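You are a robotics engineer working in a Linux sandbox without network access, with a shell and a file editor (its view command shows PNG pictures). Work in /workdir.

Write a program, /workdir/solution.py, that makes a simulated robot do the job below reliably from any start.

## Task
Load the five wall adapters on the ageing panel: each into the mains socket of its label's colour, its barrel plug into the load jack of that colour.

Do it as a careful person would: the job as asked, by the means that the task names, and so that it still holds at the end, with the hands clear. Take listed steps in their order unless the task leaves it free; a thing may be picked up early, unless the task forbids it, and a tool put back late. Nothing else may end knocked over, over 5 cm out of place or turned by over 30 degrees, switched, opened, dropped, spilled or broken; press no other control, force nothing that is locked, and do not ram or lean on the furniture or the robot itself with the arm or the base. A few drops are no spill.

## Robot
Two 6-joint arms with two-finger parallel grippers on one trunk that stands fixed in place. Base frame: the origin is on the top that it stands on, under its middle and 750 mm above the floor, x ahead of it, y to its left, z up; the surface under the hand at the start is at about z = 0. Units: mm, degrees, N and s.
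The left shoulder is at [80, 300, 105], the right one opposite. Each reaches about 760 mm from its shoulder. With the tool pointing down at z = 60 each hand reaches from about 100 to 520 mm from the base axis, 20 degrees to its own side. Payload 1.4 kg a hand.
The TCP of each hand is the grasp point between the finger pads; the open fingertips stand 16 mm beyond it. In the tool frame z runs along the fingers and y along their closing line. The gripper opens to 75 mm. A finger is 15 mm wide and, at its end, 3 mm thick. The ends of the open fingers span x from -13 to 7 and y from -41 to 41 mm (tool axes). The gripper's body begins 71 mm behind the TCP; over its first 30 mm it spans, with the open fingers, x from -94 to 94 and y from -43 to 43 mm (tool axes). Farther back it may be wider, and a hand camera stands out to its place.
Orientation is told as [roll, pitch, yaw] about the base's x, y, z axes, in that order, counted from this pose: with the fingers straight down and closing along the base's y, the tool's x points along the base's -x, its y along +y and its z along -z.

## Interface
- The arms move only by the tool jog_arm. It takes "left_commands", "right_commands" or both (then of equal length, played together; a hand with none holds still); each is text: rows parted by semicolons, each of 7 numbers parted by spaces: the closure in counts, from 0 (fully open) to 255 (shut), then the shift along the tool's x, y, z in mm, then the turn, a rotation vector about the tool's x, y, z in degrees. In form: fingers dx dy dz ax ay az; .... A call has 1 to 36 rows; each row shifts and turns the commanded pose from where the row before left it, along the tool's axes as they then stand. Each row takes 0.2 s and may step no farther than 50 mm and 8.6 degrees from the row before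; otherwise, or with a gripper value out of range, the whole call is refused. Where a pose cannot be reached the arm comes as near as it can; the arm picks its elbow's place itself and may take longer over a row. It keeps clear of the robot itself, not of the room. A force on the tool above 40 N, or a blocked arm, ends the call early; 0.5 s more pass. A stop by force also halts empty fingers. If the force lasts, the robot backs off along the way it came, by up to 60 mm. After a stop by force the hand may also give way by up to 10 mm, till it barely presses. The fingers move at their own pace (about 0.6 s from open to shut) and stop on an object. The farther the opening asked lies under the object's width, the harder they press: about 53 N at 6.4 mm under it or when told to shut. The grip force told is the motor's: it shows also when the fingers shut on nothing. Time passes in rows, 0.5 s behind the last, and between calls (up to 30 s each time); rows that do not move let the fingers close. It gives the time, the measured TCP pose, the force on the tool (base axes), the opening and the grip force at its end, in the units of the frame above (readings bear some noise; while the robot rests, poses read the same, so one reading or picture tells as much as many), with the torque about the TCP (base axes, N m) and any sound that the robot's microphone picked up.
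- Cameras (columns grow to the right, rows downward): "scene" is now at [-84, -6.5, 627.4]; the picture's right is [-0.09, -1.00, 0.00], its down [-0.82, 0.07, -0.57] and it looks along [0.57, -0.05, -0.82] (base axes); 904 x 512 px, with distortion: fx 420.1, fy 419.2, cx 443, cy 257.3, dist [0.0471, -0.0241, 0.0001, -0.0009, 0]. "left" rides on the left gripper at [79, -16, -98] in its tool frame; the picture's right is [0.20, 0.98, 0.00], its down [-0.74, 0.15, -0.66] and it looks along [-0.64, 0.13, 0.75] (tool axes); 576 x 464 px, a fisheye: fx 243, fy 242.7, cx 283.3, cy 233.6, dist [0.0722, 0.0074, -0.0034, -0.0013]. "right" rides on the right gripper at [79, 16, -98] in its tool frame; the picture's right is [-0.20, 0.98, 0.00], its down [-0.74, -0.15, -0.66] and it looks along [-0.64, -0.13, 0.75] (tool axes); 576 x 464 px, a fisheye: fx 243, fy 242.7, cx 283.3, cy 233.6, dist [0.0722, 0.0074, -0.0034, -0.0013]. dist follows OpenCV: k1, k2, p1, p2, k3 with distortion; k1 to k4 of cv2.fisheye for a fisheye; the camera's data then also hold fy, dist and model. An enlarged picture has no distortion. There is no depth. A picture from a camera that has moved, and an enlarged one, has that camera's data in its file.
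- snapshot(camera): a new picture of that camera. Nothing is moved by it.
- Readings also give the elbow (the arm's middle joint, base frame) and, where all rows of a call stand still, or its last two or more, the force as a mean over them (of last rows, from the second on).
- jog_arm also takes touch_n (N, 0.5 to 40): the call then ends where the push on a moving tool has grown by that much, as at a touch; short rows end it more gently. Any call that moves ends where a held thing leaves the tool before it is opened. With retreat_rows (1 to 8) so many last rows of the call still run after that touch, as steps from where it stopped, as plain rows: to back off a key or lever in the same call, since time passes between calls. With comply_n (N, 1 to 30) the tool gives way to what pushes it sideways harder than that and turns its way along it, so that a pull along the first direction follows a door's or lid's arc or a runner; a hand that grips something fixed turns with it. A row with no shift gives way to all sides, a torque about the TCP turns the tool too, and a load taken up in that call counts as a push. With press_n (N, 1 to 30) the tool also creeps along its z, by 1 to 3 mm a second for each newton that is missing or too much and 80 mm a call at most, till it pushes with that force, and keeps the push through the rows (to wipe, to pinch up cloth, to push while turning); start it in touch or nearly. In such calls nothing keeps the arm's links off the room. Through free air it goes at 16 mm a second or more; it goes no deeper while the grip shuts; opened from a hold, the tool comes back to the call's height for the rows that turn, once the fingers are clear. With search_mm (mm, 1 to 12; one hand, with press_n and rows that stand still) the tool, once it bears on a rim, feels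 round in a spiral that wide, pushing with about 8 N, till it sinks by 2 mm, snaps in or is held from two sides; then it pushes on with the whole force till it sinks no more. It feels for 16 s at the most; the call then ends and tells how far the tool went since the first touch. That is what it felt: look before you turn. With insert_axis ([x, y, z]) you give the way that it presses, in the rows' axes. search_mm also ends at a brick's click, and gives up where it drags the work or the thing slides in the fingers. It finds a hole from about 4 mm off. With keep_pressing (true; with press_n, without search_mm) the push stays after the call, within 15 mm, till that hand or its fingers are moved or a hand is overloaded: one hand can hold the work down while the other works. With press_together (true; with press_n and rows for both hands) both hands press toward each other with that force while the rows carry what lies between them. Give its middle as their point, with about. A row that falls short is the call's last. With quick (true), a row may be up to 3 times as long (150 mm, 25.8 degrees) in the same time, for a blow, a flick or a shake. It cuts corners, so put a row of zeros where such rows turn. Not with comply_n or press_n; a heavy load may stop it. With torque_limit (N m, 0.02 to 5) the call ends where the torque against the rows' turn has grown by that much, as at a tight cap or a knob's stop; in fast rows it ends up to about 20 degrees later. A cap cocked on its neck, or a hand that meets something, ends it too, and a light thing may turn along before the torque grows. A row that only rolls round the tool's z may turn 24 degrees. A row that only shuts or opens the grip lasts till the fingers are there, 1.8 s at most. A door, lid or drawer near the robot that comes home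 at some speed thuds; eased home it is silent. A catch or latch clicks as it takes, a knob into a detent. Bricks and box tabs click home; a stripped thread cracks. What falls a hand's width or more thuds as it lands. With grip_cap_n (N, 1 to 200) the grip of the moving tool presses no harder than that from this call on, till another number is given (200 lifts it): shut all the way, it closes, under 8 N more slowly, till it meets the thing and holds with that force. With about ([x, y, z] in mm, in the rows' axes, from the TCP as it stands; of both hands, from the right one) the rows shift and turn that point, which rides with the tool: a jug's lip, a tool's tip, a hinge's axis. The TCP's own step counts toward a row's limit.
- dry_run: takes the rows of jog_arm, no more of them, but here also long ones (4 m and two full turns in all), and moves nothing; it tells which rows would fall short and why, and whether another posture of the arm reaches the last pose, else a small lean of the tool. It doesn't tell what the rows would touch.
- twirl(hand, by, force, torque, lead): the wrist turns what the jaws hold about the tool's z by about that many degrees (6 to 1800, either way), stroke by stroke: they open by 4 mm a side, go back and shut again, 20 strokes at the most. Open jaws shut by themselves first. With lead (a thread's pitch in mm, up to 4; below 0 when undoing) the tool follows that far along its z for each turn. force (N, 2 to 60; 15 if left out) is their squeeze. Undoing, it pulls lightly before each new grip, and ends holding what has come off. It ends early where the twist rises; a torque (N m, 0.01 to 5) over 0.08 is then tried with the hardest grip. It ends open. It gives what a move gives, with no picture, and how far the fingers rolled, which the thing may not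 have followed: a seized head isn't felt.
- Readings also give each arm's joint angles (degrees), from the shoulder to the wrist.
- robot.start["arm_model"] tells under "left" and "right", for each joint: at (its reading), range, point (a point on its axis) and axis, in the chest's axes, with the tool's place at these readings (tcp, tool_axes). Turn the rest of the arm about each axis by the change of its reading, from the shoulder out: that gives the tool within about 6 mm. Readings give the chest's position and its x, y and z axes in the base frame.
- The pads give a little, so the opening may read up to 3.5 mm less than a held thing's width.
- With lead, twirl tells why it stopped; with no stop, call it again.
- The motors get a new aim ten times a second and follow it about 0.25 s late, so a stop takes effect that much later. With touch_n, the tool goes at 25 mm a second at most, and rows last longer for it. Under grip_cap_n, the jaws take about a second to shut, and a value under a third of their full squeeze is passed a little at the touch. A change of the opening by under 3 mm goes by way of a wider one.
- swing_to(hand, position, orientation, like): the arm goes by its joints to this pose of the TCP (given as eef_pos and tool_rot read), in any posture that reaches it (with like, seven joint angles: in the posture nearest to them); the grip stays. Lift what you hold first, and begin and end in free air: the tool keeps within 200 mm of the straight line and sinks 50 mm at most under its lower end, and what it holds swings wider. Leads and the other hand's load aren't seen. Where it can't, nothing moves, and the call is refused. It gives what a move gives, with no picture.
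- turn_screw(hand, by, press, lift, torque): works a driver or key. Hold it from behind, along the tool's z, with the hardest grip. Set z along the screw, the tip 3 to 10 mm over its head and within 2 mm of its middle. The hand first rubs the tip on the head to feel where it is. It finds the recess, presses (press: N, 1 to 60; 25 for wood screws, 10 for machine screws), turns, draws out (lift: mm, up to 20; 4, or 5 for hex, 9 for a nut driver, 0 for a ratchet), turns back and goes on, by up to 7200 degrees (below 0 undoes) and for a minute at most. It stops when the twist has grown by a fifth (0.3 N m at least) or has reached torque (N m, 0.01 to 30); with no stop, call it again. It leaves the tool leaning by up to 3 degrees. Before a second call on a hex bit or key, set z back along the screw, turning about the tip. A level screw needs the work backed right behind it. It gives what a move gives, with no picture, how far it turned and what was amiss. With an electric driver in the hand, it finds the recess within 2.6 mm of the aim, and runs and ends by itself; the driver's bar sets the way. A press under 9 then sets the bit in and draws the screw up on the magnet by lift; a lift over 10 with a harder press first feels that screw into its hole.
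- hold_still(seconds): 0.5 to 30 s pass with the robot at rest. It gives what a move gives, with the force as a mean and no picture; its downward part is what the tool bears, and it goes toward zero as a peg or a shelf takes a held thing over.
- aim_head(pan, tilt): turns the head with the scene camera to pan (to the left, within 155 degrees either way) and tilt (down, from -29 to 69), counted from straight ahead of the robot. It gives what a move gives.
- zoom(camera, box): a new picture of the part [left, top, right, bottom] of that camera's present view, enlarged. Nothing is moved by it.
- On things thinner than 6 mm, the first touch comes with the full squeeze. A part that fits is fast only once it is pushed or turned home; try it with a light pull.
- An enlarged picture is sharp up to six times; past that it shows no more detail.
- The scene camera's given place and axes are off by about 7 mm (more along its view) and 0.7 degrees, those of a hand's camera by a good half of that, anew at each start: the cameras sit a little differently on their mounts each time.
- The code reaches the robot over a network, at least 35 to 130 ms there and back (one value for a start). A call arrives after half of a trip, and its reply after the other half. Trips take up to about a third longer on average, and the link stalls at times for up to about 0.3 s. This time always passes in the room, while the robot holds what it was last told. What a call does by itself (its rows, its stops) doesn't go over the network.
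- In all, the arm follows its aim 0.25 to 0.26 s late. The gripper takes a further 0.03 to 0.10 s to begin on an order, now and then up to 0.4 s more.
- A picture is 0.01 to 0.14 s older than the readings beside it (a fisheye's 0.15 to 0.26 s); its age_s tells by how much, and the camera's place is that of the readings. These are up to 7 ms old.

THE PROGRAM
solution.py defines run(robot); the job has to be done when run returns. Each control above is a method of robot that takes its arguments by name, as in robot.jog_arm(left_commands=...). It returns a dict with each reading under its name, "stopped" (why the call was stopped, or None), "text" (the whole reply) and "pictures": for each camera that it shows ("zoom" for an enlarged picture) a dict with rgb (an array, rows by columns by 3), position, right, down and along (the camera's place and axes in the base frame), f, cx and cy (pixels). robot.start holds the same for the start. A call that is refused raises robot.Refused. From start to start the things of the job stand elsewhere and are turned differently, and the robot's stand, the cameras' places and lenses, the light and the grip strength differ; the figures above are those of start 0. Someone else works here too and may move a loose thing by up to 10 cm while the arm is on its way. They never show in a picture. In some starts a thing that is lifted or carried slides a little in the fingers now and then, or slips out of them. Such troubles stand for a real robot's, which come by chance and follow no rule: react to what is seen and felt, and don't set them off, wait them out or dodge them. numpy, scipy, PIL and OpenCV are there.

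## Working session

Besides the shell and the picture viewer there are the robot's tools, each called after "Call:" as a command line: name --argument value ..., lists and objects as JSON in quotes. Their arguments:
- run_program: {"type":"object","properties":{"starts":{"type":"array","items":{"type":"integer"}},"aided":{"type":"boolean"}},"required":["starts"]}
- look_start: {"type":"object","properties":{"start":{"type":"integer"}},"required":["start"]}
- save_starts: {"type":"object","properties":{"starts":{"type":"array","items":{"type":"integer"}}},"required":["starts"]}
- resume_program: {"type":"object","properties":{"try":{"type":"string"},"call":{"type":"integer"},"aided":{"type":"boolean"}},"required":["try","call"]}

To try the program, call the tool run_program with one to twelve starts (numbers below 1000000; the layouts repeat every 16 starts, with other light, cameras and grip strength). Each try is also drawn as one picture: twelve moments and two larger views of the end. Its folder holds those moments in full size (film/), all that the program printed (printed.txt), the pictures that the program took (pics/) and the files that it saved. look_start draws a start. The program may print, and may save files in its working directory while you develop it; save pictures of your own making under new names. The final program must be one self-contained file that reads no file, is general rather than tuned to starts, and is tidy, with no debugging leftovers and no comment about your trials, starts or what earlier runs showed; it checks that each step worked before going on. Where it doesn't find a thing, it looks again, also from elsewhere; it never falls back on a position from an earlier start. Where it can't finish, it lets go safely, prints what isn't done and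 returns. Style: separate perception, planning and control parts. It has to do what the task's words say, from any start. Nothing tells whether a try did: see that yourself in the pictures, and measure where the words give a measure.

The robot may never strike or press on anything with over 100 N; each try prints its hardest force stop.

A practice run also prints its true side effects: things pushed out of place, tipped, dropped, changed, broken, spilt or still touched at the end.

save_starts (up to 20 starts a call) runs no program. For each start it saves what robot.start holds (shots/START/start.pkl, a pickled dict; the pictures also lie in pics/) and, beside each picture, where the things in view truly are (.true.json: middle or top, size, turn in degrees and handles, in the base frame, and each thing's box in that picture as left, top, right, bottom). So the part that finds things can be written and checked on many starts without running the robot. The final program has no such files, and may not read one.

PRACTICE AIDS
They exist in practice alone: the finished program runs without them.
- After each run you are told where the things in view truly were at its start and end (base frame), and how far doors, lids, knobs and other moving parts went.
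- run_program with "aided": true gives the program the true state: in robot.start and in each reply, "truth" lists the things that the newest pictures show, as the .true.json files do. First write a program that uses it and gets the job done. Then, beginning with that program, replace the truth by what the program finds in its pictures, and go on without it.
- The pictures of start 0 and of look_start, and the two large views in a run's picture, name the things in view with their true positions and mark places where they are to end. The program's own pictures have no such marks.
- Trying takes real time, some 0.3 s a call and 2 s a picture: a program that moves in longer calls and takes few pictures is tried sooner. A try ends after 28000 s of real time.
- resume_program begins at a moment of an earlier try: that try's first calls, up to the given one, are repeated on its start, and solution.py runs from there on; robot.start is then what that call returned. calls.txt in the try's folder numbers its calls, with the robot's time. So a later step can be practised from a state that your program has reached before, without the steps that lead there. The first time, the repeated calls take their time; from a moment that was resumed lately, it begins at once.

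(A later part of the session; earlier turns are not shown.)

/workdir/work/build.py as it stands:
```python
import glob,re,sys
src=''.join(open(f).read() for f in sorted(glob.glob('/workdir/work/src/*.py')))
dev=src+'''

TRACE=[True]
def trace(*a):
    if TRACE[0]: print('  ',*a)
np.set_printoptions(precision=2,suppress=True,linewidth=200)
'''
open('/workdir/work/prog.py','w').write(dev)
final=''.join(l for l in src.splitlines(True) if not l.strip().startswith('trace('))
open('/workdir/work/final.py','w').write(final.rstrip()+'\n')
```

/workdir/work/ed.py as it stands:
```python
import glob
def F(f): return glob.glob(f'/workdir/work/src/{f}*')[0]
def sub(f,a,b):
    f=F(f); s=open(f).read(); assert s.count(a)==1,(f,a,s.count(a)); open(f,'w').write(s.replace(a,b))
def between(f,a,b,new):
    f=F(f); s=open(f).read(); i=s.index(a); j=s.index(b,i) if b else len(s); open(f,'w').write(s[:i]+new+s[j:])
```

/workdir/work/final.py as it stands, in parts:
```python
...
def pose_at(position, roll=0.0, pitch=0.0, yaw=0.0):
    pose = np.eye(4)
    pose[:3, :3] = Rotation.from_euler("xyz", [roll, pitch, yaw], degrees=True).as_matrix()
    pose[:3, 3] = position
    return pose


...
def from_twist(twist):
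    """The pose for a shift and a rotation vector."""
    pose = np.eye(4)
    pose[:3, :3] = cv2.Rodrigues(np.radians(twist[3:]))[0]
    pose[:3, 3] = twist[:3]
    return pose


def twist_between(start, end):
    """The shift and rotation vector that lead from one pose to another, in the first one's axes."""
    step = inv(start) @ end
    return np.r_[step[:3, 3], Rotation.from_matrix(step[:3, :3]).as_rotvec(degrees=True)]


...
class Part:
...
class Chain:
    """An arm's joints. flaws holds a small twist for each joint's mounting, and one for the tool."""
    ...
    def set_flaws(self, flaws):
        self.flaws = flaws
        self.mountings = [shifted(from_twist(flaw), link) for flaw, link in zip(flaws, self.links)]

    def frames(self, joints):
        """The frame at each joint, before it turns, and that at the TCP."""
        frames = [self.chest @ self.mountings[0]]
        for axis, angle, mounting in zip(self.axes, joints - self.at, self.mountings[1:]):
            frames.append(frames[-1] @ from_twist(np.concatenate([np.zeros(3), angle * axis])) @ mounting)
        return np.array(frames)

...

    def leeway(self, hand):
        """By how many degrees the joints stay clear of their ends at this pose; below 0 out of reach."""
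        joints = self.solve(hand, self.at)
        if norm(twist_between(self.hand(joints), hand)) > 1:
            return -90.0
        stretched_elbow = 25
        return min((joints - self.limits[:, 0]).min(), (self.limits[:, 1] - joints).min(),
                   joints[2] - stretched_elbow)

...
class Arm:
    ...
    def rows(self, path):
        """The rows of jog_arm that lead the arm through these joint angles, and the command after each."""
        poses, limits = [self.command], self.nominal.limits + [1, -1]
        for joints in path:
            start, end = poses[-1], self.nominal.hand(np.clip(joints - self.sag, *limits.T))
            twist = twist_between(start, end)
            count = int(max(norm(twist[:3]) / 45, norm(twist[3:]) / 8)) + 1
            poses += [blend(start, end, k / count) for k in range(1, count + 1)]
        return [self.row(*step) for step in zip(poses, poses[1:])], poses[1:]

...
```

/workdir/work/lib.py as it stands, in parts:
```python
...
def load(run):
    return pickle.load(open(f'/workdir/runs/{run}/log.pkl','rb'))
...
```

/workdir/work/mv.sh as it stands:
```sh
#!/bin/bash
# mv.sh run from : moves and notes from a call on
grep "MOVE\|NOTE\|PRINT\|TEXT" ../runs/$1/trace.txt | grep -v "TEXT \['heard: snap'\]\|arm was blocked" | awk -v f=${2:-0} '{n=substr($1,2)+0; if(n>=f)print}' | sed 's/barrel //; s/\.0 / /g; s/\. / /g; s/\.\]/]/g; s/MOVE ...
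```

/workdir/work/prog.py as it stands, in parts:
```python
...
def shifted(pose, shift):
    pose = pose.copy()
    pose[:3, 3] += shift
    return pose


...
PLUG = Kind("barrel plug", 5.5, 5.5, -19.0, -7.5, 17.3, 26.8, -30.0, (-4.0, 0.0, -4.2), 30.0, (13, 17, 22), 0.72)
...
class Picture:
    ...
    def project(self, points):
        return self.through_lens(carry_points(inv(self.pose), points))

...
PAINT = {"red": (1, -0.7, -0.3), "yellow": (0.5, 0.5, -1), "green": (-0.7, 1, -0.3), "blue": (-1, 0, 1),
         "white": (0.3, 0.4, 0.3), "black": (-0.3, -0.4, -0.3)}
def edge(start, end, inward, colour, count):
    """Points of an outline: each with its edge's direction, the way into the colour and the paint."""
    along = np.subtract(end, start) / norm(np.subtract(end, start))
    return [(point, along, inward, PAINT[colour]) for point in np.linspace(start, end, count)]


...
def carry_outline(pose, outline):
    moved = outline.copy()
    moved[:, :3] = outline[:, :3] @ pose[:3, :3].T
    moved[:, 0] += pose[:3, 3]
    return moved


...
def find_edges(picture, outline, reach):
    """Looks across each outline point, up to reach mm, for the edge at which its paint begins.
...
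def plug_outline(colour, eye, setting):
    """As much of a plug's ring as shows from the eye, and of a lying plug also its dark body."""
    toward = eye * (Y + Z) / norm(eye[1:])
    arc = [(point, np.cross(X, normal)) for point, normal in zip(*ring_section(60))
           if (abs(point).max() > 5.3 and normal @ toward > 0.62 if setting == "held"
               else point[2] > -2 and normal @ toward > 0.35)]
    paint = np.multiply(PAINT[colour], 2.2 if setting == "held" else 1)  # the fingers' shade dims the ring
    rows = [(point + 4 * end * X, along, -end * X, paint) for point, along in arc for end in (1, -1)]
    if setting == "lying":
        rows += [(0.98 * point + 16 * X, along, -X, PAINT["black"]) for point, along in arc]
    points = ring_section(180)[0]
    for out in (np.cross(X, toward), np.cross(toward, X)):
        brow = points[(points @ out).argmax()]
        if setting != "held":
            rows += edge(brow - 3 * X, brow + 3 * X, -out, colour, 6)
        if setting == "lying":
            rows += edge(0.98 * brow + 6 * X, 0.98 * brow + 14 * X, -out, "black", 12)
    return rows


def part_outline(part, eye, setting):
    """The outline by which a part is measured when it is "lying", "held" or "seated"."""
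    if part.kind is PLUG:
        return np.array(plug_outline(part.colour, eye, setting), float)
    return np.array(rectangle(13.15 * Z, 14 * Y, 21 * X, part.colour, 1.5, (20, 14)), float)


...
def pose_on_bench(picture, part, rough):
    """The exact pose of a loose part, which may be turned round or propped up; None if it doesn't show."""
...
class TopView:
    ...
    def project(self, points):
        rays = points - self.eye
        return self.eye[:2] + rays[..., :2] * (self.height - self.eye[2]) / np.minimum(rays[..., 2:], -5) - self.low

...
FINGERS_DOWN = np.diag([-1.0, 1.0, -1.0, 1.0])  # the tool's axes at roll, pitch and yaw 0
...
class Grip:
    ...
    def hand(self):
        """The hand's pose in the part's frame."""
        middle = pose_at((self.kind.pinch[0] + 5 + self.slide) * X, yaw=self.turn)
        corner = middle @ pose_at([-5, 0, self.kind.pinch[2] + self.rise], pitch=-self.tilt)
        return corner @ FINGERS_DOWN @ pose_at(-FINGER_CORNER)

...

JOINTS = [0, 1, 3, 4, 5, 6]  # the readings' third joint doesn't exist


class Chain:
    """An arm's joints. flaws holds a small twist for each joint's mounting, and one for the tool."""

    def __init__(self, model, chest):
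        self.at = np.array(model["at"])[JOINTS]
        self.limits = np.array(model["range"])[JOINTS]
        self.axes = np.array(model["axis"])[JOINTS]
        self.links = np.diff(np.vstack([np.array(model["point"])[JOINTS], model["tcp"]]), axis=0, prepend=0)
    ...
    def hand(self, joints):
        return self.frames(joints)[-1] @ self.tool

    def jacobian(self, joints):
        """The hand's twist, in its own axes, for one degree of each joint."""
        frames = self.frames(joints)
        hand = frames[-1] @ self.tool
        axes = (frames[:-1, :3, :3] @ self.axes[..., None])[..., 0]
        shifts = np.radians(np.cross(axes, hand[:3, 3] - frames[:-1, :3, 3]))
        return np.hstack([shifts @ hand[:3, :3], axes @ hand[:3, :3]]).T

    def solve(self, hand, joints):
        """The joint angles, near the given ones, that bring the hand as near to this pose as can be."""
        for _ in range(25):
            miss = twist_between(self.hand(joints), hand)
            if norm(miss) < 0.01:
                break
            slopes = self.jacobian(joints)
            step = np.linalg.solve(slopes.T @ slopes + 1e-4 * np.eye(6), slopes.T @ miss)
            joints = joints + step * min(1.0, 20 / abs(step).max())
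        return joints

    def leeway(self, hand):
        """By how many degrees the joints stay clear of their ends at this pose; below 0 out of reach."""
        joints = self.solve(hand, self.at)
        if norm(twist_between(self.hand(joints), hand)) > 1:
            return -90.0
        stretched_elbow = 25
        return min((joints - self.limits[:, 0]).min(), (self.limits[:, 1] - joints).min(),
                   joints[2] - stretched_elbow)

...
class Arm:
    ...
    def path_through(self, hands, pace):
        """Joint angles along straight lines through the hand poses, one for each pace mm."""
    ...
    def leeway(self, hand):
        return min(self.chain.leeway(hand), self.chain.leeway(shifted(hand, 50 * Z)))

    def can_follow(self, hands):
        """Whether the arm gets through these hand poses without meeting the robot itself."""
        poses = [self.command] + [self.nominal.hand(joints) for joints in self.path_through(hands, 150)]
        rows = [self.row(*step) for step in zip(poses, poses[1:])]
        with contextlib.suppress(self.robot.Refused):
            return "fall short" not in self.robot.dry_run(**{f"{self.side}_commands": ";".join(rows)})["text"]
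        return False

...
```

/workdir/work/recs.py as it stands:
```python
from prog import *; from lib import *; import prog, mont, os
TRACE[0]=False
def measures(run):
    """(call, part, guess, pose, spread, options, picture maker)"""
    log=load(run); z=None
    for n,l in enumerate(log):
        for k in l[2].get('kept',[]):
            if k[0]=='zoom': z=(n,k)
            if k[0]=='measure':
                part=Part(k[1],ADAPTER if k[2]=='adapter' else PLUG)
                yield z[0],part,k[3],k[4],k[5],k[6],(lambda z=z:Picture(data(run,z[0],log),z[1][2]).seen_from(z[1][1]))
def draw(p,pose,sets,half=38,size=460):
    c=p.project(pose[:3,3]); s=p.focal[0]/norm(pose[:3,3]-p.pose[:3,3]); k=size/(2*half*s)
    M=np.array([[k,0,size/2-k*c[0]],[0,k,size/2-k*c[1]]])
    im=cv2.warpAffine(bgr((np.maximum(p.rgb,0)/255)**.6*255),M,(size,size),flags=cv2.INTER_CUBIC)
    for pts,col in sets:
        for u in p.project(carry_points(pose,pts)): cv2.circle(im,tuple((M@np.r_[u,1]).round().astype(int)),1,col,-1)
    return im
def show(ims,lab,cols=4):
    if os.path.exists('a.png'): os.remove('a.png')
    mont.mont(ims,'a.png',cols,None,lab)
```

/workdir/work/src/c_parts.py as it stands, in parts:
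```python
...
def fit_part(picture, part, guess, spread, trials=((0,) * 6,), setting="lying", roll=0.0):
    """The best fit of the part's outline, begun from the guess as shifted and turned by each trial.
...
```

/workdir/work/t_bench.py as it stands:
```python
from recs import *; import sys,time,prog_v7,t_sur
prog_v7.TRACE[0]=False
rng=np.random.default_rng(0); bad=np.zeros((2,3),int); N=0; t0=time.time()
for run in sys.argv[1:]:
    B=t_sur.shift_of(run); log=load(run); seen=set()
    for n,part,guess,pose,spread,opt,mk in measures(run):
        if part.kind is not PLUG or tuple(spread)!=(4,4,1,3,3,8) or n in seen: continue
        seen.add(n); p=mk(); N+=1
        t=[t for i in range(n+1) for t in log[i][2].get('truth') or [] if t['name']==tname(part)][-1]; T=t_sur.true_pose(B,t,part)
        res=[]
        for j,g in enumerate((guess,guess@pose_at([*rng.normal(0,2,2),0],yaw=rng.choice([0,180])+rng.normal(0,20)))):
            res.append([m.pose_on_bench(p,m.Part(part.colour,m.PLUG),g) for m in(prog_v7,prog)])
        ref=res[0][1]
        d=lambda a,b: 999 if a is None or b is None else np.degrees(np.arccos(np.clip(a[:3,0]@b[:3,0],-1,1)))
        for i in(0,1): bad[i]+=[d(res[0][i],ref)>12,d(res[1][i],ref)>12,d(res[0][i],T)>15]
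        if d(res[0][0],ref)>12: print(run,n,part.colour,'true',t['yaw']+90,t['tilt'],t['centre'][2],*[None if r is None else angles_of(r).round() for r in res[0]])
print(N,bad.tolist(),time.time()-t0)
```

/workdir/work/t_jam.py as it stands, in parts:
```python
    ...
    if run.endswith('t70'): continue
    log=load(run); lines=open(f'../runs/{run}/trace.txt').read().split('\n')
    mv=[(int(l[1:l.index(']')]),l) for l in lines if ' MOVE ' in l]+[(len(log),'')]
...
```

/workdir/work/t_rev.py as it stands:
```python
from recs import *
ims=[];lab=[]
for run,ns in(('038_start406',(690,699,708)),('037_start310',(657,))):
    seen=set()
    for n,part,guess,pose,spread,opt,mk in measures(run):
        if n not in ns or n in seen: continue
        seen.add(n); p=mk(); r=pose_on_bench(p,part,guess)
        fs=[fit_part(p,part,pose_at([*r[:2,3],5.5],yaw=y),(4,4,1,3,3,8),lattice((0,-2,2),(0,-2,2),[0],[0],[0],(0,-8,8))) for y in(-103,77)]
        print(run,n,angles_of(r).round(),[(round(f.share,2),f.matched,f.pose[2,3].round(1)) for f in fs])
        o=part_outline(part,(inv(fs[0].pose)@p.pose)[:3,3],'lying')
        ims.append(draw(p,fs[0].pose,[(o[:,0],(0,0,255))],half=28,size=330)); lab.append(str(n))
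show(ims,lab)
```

View /workdir/work/a.png

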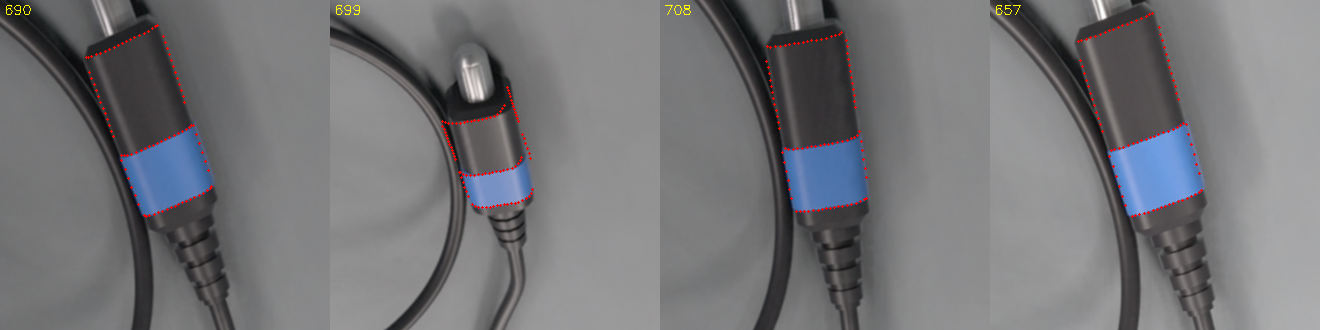

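```bash
cd /workdir/work; cp prog.py prog_v7.py; python3 - <<'E'
from ed import *
sub('c_','''        rows += [(0.98 * point + 16 * X, along, -X, PAINT["black"]) for point, along in arc]
''','''        far_end = 16 if eye[0] < 16 else -6.5
        rows += [(0.98 * point + far_end * X, along, -np.sign(far_end) * X, PAINT["black"]) for point, along in arc]
''')
sub('c_','''0.98 * brow + 14 * X, -out, "black", 12)
''','''0.98 * brow + 14 * X, -out, "black", 12)
            rows += edge(3.3 * out - 11 * X, 2.3 * out - 18 * X, -out, "black", 5)
''')
E
python3 build.py; python3 t_rev.py; cat > t_cone.py <<'E'
from recs import *
O=[];F=[]
for run in('038_start406','038_start401','037_start310','037_start316','037_start331','037_start326'):
    seen=set()
    for n,part,guess,pose,spread,opt,mk in measures(run):
        if part.kind is not PLUG or tuple(spread)!=(4,4,1,3,3,8) or n in seen: continue
        seen.add(n); p=mk(); pose=pose_on_bench(p,part,guess); eye=(inv(pose)@p.pose)[:3,3]
        o=carry_outline(pose,part_outline(part,eye,'lying')); e,nm,sc,w=find_edges(p,o,1); d=((e-p.project(o[:,0]))*nm).sum(1)/sc; d[w==0]=np.nan
        O+=[d[-5:],d[-28:-23]]
        if eye[0]>16: k=(len(o)-46)//3; F.append((eye[0].round(),np.nanmedian(d[2*k:3*k]).round(2)))
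print(np.nanmedian(O,0),np.nanpercentile(O,[20,80],axis=0)); print(np.array(F).T)
E
python3 t_cone.py
```

```text
038_start406 690 [   7.   -3. -103.] [(np.float64(0.66), 66, np.float64(5.0)), (np.float64(0.49), 49, np.float64(5.0))]
038_start406 699 [   2.   -1. -102.] [(np.float64(0.67), 67, np.float64(5.0)), (np.float64(0.53), 53, np.float64(3.7))]
038_start406 708 [   1.   -4. -101.] [(np.float64(0.66), 66, np.float64(4.3)), (np.float64(0.55), 55, np.float64(5.6))]
037_start310 657 [   2.   -3. -103.] [(np.float64(0.67), 67, np.float64(3.1)), (np.float64(0.54), 54, np.float64(4.7))]
[ 0.04  0.17 -0.16 -0.03 -0.36] [[-0.02 -0.15 -0.22 -0.07 -0.4 ]
 [ 0.09  0.23 -0.11  0.02 -0.25]]
[[ 40.   171.    49.   167.    31.   164.    24.  ]
 [  0.22   0.33   0.27  -0.08  -0.27   0.21  -0.51]]
```

```bash
cd /workdir/work; sed -i 's/3.3 \* out - 11 \* X, 2.3 \* out - 18 \* X/3.25 * out - 11 * X, 2.5 * out - 18 * X/' src/c_parts.py; python3 build.py; cat > t_near.py <<'E'
from recs import *; import prog_v7,sys; prog_v7.TRACE[0]=False
R=[]
for run in sys.argv[1:]:
    seen=set()
    for n,part,guess,pose,spread,opt,mk in measures(run):
        if part.kind is not PLUG or tuple(spread)[:2]!=(1,2) or n in seen: continue
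        seen.add(n); p=mk(); a,b=[m.fit_part(p,m.Part(part.colour,m.PLUG),guess,spread,**opt) for m in(prog_v7,prog)]
        R.append([a.share,b.share,*twist_between(a.pose,b.pose)])
R=np.array(R); print(len(R),R.mean(0),R.std(0),(R[:,:2]<.72).mean(0))
E
(python3 t_bench.py 037_start{310,315,326,316} 038_start406 > o1.txt &  (python3 t_near.py 037_start{310,315,326,316,305,306} 038_start40{1,2,6}; python3 t_bench.py 038_start411 036_start214 023_start{19,59}) > o2.txt; wait; cat o1.txt o2.txt)
```

```text
037_start310 657 blue true 257.0 90 6.0 [-3.  6. 76.] [   2.   -4. -103.]
038_start406 690 blue true 258.0 90 6.0 [-2.  8. 77.] [   4.   -4. -102.]
038_start406 708 blue true 258.0 90 6.0 [-3.  8. 77.] [   2.   -4. -102.]
58 [[3, 2, 4], [0, 1, 1]] 268.96232986450195
194 [ 0.81  0.81 -0.12  0.01  0.06 -0.02  0.02 -0.02] [0.07 0.07 0.17 0.06 0.09 0.52 0.05 0.36] [0.07 0.07]
48 [[0, 0, 4], [0, 0, 4]] 217.2132592201233
```

```bash
cd /workdir/work; python3 - <<'E'
from lib import *
log=load('038_start406')
for n in range(737,800):
    name,kw,r=log[n]
    if 'time' in r: print(n,name[:3],list(kw)[0][0] if name=='jog_arm' else kw.get('hand','')[:1],*[[round(v) for v in r[k]] for k in('left_eef_pos','right_eef_pos')],round(r['left_width']),round(r['right_width']),round(np.linalg.norm(r['left_ft_force'])),round(np.linalg.norm(r['right_ft_force'])))
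E
N=80 ./mv.sh 038_start406 755 | grep -v OFF; python3 shows.py 3 300 38.406:t758@-170,t770@-170,t799@-170
```

```text
738 jog r [318, 378, 214] [251, -252, 19] 27 10 0 2
739 jog r [318, 378, 214] [249, -252, 36] 27 10 1 2
740 jog r [318, 378, 214] [252, -251, 110] 27 10 1 2
741 jog r [318, 378, 214] [269, -200, 112] 27 10 1 6
742 jog r [318, 378, 214] [279, -204, 127] 27 10 1 6
743 jog r [318, 378, 214] [278, -203, 117] 27 10 1 1
744 jog r [318, 378, 214] [273, -249, 114] 27 10 1 4
745 jog r [318, 378, 214] [254, -250, 115] 27 10 1 2
746 jog r [318, 378, 214] [249, -251, 30] 27 10 1 1
749 jog r [318, 378, 214] [250, -251, 19] 27 10 0 3
750 jog r [318, 378, 214] [245, -250, 19] 27 27 1 4
751 jog r [318, 378, 214] [238, -249, 64] 27 27 0 2
752 jog r [318, 378, 214] [322, -369, 215] 27 27 1 6
759 jog l [256, -238, 93] [322, -370, 216] 27 27 7 2
760 jog l [257, -235, 83] [322, -370, 216] 27 27 1 2
761 jog l [316, -158, 31] [322, -369, 216] 26 27 8 1
762 jog l [311, 372, 233] [322, -370, 216] 27 27 1 1
763 swi l [311, 372, 233] [322, -370, 216] 27 27 1 0
770 jog r [311, 372, 233] [243, -257, 95] 27 19 1 1
774 jog r [311, 372, 233] [242, -257, 94] 27 0 1 2
775 jog r [311, 372, 233] [245, -256, 39] 27 0 2 2
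776 jog r [311, 372, 233] [244, -256, 31] 27 0 1 0
777 jog r [311, 372, 233] [244, -256, 31] 27 19 0 1
780 jog r [311, 372, 233] [244, -258, 19] 27 19 1 1
783 jog r [311, 372, 233] [244, -258, 19] 27 10 1 1
784 jog r [311, 372, 233] [241, -258, 35] 27 10 1 1
785 jog r [311, 372, 233] [242, -256, 108] 27 10 1 2
786 jog r [311, 372, 233] [248, -192, 114] 27 10 1 1
787 jog r [311, 372, 233] [302, -194, 112] 27 10 1 2
788 jog r [311, 372, 233] [308, -189, 30] 27 10 1 1
791 jog r [311, 372, 233] [305, -191, 20] 27 10 1 4
792 jog r [311, 372, 233] [305, -194, 20] 27 19 2 4
793 jog r [311, 372, 233] [301, -195, 65] 27 19 1 3
794 jog r [311, 372, 232] [318, -368, 217] 27 19 1 5
[758] blue plug left [-181 -210] -94 -> [-120 -144] -20 grip 35 -3 8 0 0 *
[759]  left hand is caught on something.
[769] blue plug right [-182 -208] -92 -> [-120 -144] -20 grip 20 8 4 0 0 *
[799] blue plug right [-122 -149] -16 -> [-17 -144] 0 grip 30 0 4 0 0 *
[844] PRINT All five adapters and their plugs are home.
```

View /workdir/work/a.png

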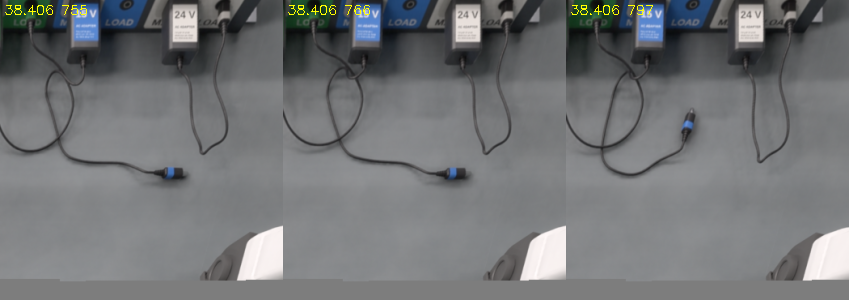

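```bash
cd /workdir/work; python3 - <<'E'
from lib import *; from prog import *
log=load('038_start406')
for n in (759,760,761):
    name,kw,r=log[n]; print(n,r['left_joint angles'],r['left_tool_rot'],r['time'],len(kw['left_commands'].split(';')))
for row in log[761][1]['left_commands'].split(';')[:14]: print(np.array(row.split(),float).round())
c=Chain(log[0][2]['arm_model']['left'],pose_at(log[0][2]['chest position']))
q=np.array(log[760][2]['left_joint angles'])[JOINTS]
for e in range(0,45,5):
    q[2]=e; F=c.frames(q); print(e,norm(F[3,:3,3]-F[1,:3,3]).round(1),end='; ')
E
```

```text
759 [67.5, 60.5, 0.0, 23.5, 65.9, 76.1, -21.2] [-0.9, -32.9, -92.2] 866.1 28
760 [67.4, 59.6, 0.0, 27.3, 64.0, 76.4, -21.3] [-1.0, -31.9, -91.9] 867.1 2
761 [51.4, 68.7, 0.0, 23.4, 75.0, 60.1, 4.0] [-30.6, -10.8, -47.8] 870.9 33
[163.   1.  -0. -11.  -0.   1.  -0.]
[163.  26.  -1.  13.   1.   5.  -3.]
[163.  25.   0.  15.   1.   5.  -3.]
[163.  23.   2.  17.   1.   5.  -3.]
[163.  12.   9.  17.  -0.   2.  -3.]
[163.  11.   9.  17.  -0.   2.  -3.]
[163.  14.  18.  17.  -1.   2.  -5.]
[163.   9.  20.   8.  -1.   1.  -5.]
[163.   5.  22.   1.  -1.   0.  -5.]
[163.   3.  24.  -4.  -1.  -0.  -5.]
[163.   0.  27.  -8.  -1.  -1.  -5.]
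[163.  -1.  31. -12.  -1.  -1.  -5.]
[163.  -3.  35. -15.  -1.  -2.  -5.]
[163.  -4.  40. -17.  -1.  -2.  -5.]
0 512.6; 5 514.8; 10 516.0; 15 516.2; 20 515.5; 25 513.8; 30 511.1; 35 507.4; 40 502.8; 
```

```bash
cd /workdir/work; cp prog.py prog_v7.py; python3 - <<'E'
from ed import *
between('f_','    def solve(self','    def leeway(self','''    def solve(self, hand, joints):
        """The joint angles, near the given ones, that bring the hand as near to this pose as can be."""
        best, least = joints, np.inf
        for _ in range(25):
            miss = twist_between(self.hand(joints), hand)
            if norm(miss) < least:
                best, least = joints, norm(miss)
            if least < 0.01:
                break
            slopes = self.jacobian(joints)
            step = damped_step(slopes, miss)
            if joints[ELBOW] <= STRAIGHT_ELBOW and step[ELBOW] < 0:  # out of reach
                step = damped_step(slopes * (np.arange(6) != ELBOW) * TURN_FIRST[:, None], miss * TURN_FIRST)
            joints = joints + step * 20 / max(abs(step).max(), 20)
            joints[ELBOW] = max(joints[ELBOW], STRAIGHT_ELBOW)
        return best

''')
sub('f_','''        stretched_elbow = 25
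''','')
sub('f_','joints[2] - stretched_elbow','joints[ELBOW] - STRETCHED_ELBOW')
sub('f_','''third joint doesn't exist

''','''third joint doesn't exist
ELBOW = 2
STRAIGHT_ELBOW, STRETCHED_ELBOW = 18.0, 25.0
TURN_FIRST = np.array([1, 1, 1, 20, 20, 20])  # a hand that falls short keeps its attitude


def damped_step(slopes, miss):
    return np.linalg.solve(slopes.T @ slopes + 1e-4 * np.eye(6), slopes.T @ miss)

''')
sub('f_','''        poses = [self.command] + [self.nominal.hand(joints) for joints in self.path_through(hands, 150)]
''','''        path = self.path_through(hands, 150)
        if min(joints[ELBOW] for joints in path) < STRETCHED_ELBOW:
            return False
        poses = [self.command] + [self.nominal.hand(joints) for joints in path]
''')
E
python3 build.py; python3 - <<'E'
import os,sys; os.chdir('/workdir/work'); sys.path.insert(0,'.')
from lib import *; from prog import *; import prog,prog_v7,time
log=load('038_start406')
cs=[m.Chain(log[0][2]['arm_model']['left'],pose_at(log[0][2]['chest position'])) for m in(prog_v7,prog)]
for c in cs:
    q=np.array(log[760][2]['left_joint angles'])[JOINTS]; H=c.hand(q)
    for d in([0,-10,20],[0,-30,50],[0,-60,100],[0,50,100]):
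        q=c.solve(shifted(H,d),q); print(q.round(),twist_between(shifted(H,d),c.hand(q)).round())
rng=np.random.default_rng(0)
P=[pose_at([rng.uniform(150,420),rng.uniform(-350,450),rng.uniform(10,150)],0,rng.uniform(-35,15),rng.uniform(-180,180))@FINGERS_DOWN for _ in range(600)]
L=[]
for c in cs: t=time.time(); L.append([c.leeway(p) for p in P]); print(time.time()-t)
L=np.array(L); print((L>5).sum(1),((L[0]>5)&(abs(L[0]-L[1])>.1)).sum())
print(min(r[s+'_joint angles'][3] for run in glob.glob('../runs/037*') for _,_,r in load(run.split('/')[-1]) if 'time' in r for s in('left','right')))
E
```

```text
[ 68.  68.   7.  76.  77. -21.] [13. -5. -1. -0. -0.  0.]
[ 69.  56.  27.  67.  77. -20.] [ 42. -16.  -2.  -0.  -0.   0.]
[ 70.  63.   7.  80.  77. -19.] [ 86. -29.   3.  -0.  -0.   0.]
[ 65.  50.  22.  79.  75. -23.] [ 8. -3.  1. -0. -0.  0.]
[ 68.  63.  18.  70.  77. -21.] [12. -5. -1. -0. -0.  0.]
[ 69.  61.  18.  72.  77. -20.] [ 38. -16.  -1.  -0.  -0.   0.]
[ 70.  58.  18.  74.  78. -19.] [ 82. -31.   2.  -0.  -1.   0.]
[ 65.  52.  18.  81.  75. -23.] [ 7. -3.  1. -0. -0.  0.]
4.220531702041626
3.1870779991149902
[231 231] 0
54.5
```

```bash
cd /workdir/work; python3 - <<'E'
import os,sys; os.chdir('/workdir/work'); sys.path.insert(0,'.')
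from lib import *; from prog import *; import prog,prog_v7,time
log=load('038_start406')
cs=[m.Chain(log[0][2]['arm_model']['left'],pose_at(log[0][2]['chest position'])) for m in(prog_v7,prog)]
for c in cs:
    rng=np.random.default_rng(0); W=[]
    for k in range(40):
        c.set_flaws(rng.normal(0,.4,(7,6))); q=np.array(log[760][2]['left_joint angles'])[JOINTS]; H=c.hand(q); w=0
        for z in range(8,51,8):
            q=c.solve(shifted(H,z*Z),c.solve(shifted(H,z*Z),q)); w=max(w,norm(twist_between(shifted(H,z*Z),c.hand(np.clip(q,*c.limits.T)))))
        W.append(w)
    print(np.sort(W)[[0,20,-3,-2,-1]].round())
    c.set_flaws(np.zeros((7,6)))
    for n in(759,760,761):
        r=log[n][2]; q=np.array(r['left_joint angles'])[JOINTS]; R=pose_at(r['left_eef_pos'],*r['left_tool_rot'])@FINGERS_DOWN; print(q,c.solve(R,q).round(1))
P=np.eye(4)
r=log[760][2]; P=pose_at(r['left_eef_pos'],*r['left_tool_rot'])@FINGERS_DOWN; o=[]
for row in log[761][1]['left_commands'].split(';'): P=P@from_twist(np.array(row.split(),float)[1:]); o.append(P[:3,3].round().astype(int).tolist())
print(o[::2])
E
```

```text
[16. 17. 56. 57. 57.]
[ 67.5  60.5  23.5  65.9  76.1 -21.2] [ 67.5  60.7  23.2  66.   76.1 -21.2]
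[ 67.4  59.6  27.3  64.   76.4 -21.3] [ 67.4  59.4  27.6  63.8  76.4 -21.2]
[51.4 68.7 23.4 75.  60.1  4. ] [51.4 68.4 24.  74.7 60.1  4.1]
[16. 17. 18. 18. 18.]
[ 67.5  60.5  23.5  65.9  76.1 -21.2] [ 67.5  60.7  23.2  66.   76.1 -21.2]
[ 67.4  59.6  27.3  64.   76.4 -21.3] [ 67.4  59.4  27.6  63.8  76.4 -21.2]
[51.4 68.7 23.4 75.  60.1  4. ] [51.4 68.4 24.  74.7 60.1  4.1]
[[257, -228, 92], [255, -196, 43], [260, -173, -2], [279, -152, -45], [313, -127, -60], [358, -100, -53], [413, -61, -32], [460, -17, -10], [491, 21, 5], [521, 67, 21], [547, 119, 36], [567, 178, 50], [580, 241, 62], [584, 305, 74], [581, 368, 85], [571, 426, 97], [565, 454, 103]]
```

```bash
cd /workdir/work; grep "^\[761\]" ../runs/038_start406/trace.txt | cut -c1-160; python3 - <<'E'
from ed import *
sub('f_','''        poses, limits = [self.command], self.nominal.limits + [1, -1]
        for joints in path:
            start, end = poses[-1], self.nominal.hand(np.clip(joints - self.sag, *limits.T))
''','''        poses = [self.command]
        for joints in path:
            start, end = poses[-1], self.nominal.hand(self.nominal.eased(joints - self.sag))
''')
sub('f_','''    def leeway(self, hand):
        """By how''','''    def eased(self, joints):
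        """These joint angles, taken back by a few degrees where they go past their ends."""
        return joints + np.clip(np.clip(joints, *(self.limits + [1, -1]).T) - joints, -6, 6)

    def leeway(self, hand):
        """By how''')
E
python3 build.py; echo 0.35 > drops.txt; grep -c "arm was blocked" ../runs/03[678]*/trace.txt | cut -d/ -f3,4 | sed 's/_start/./; s/\/trace.txt//' | tr '\n' ' '; python3 - <<'E'
import os,sys; os.chdir('/workdir/work'); sys.path.insert(0,'.')
from lib import *
for run in sorted(glob.glob('../runs/03[678]*')):
    for n,(name,kw,r) in enumerate(load(run.split('/')[-1])):
        if r.get('stopped') and 'blocked' in r['stopped']+r['text']:
            s=list(kw)[0].split('_')[0]
            if r[s+'_eef_pos'][0]<375: print(run,n,r[s+'_eef_pos'])
E
python3 -c "print([s%16 for s in (502,507,499,500,503,504,509,510)])"
```

```text
[761] TEXT ['stopped in row 17 (left hand): the arm was blocked (hand on something outside); the commanded pose is now the measured one']
036.214:1 036.219:1 036.224:1 036.229:1 036.233:1 036.238:1 037.305:1 037.306:1 037.308:2 037.310:1 037.311:1 037.312:1 037.314:1 037.315:1 037.316:1 037.319:1 037.326:1 037.331:1 038.401:5 038.402:2 038.406:4 038.411:3 ../runs/038_start406 761 [316.5, -158.3, 30.9]
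[6, 11, 3, 4, 7, 8, 13, 14]
```

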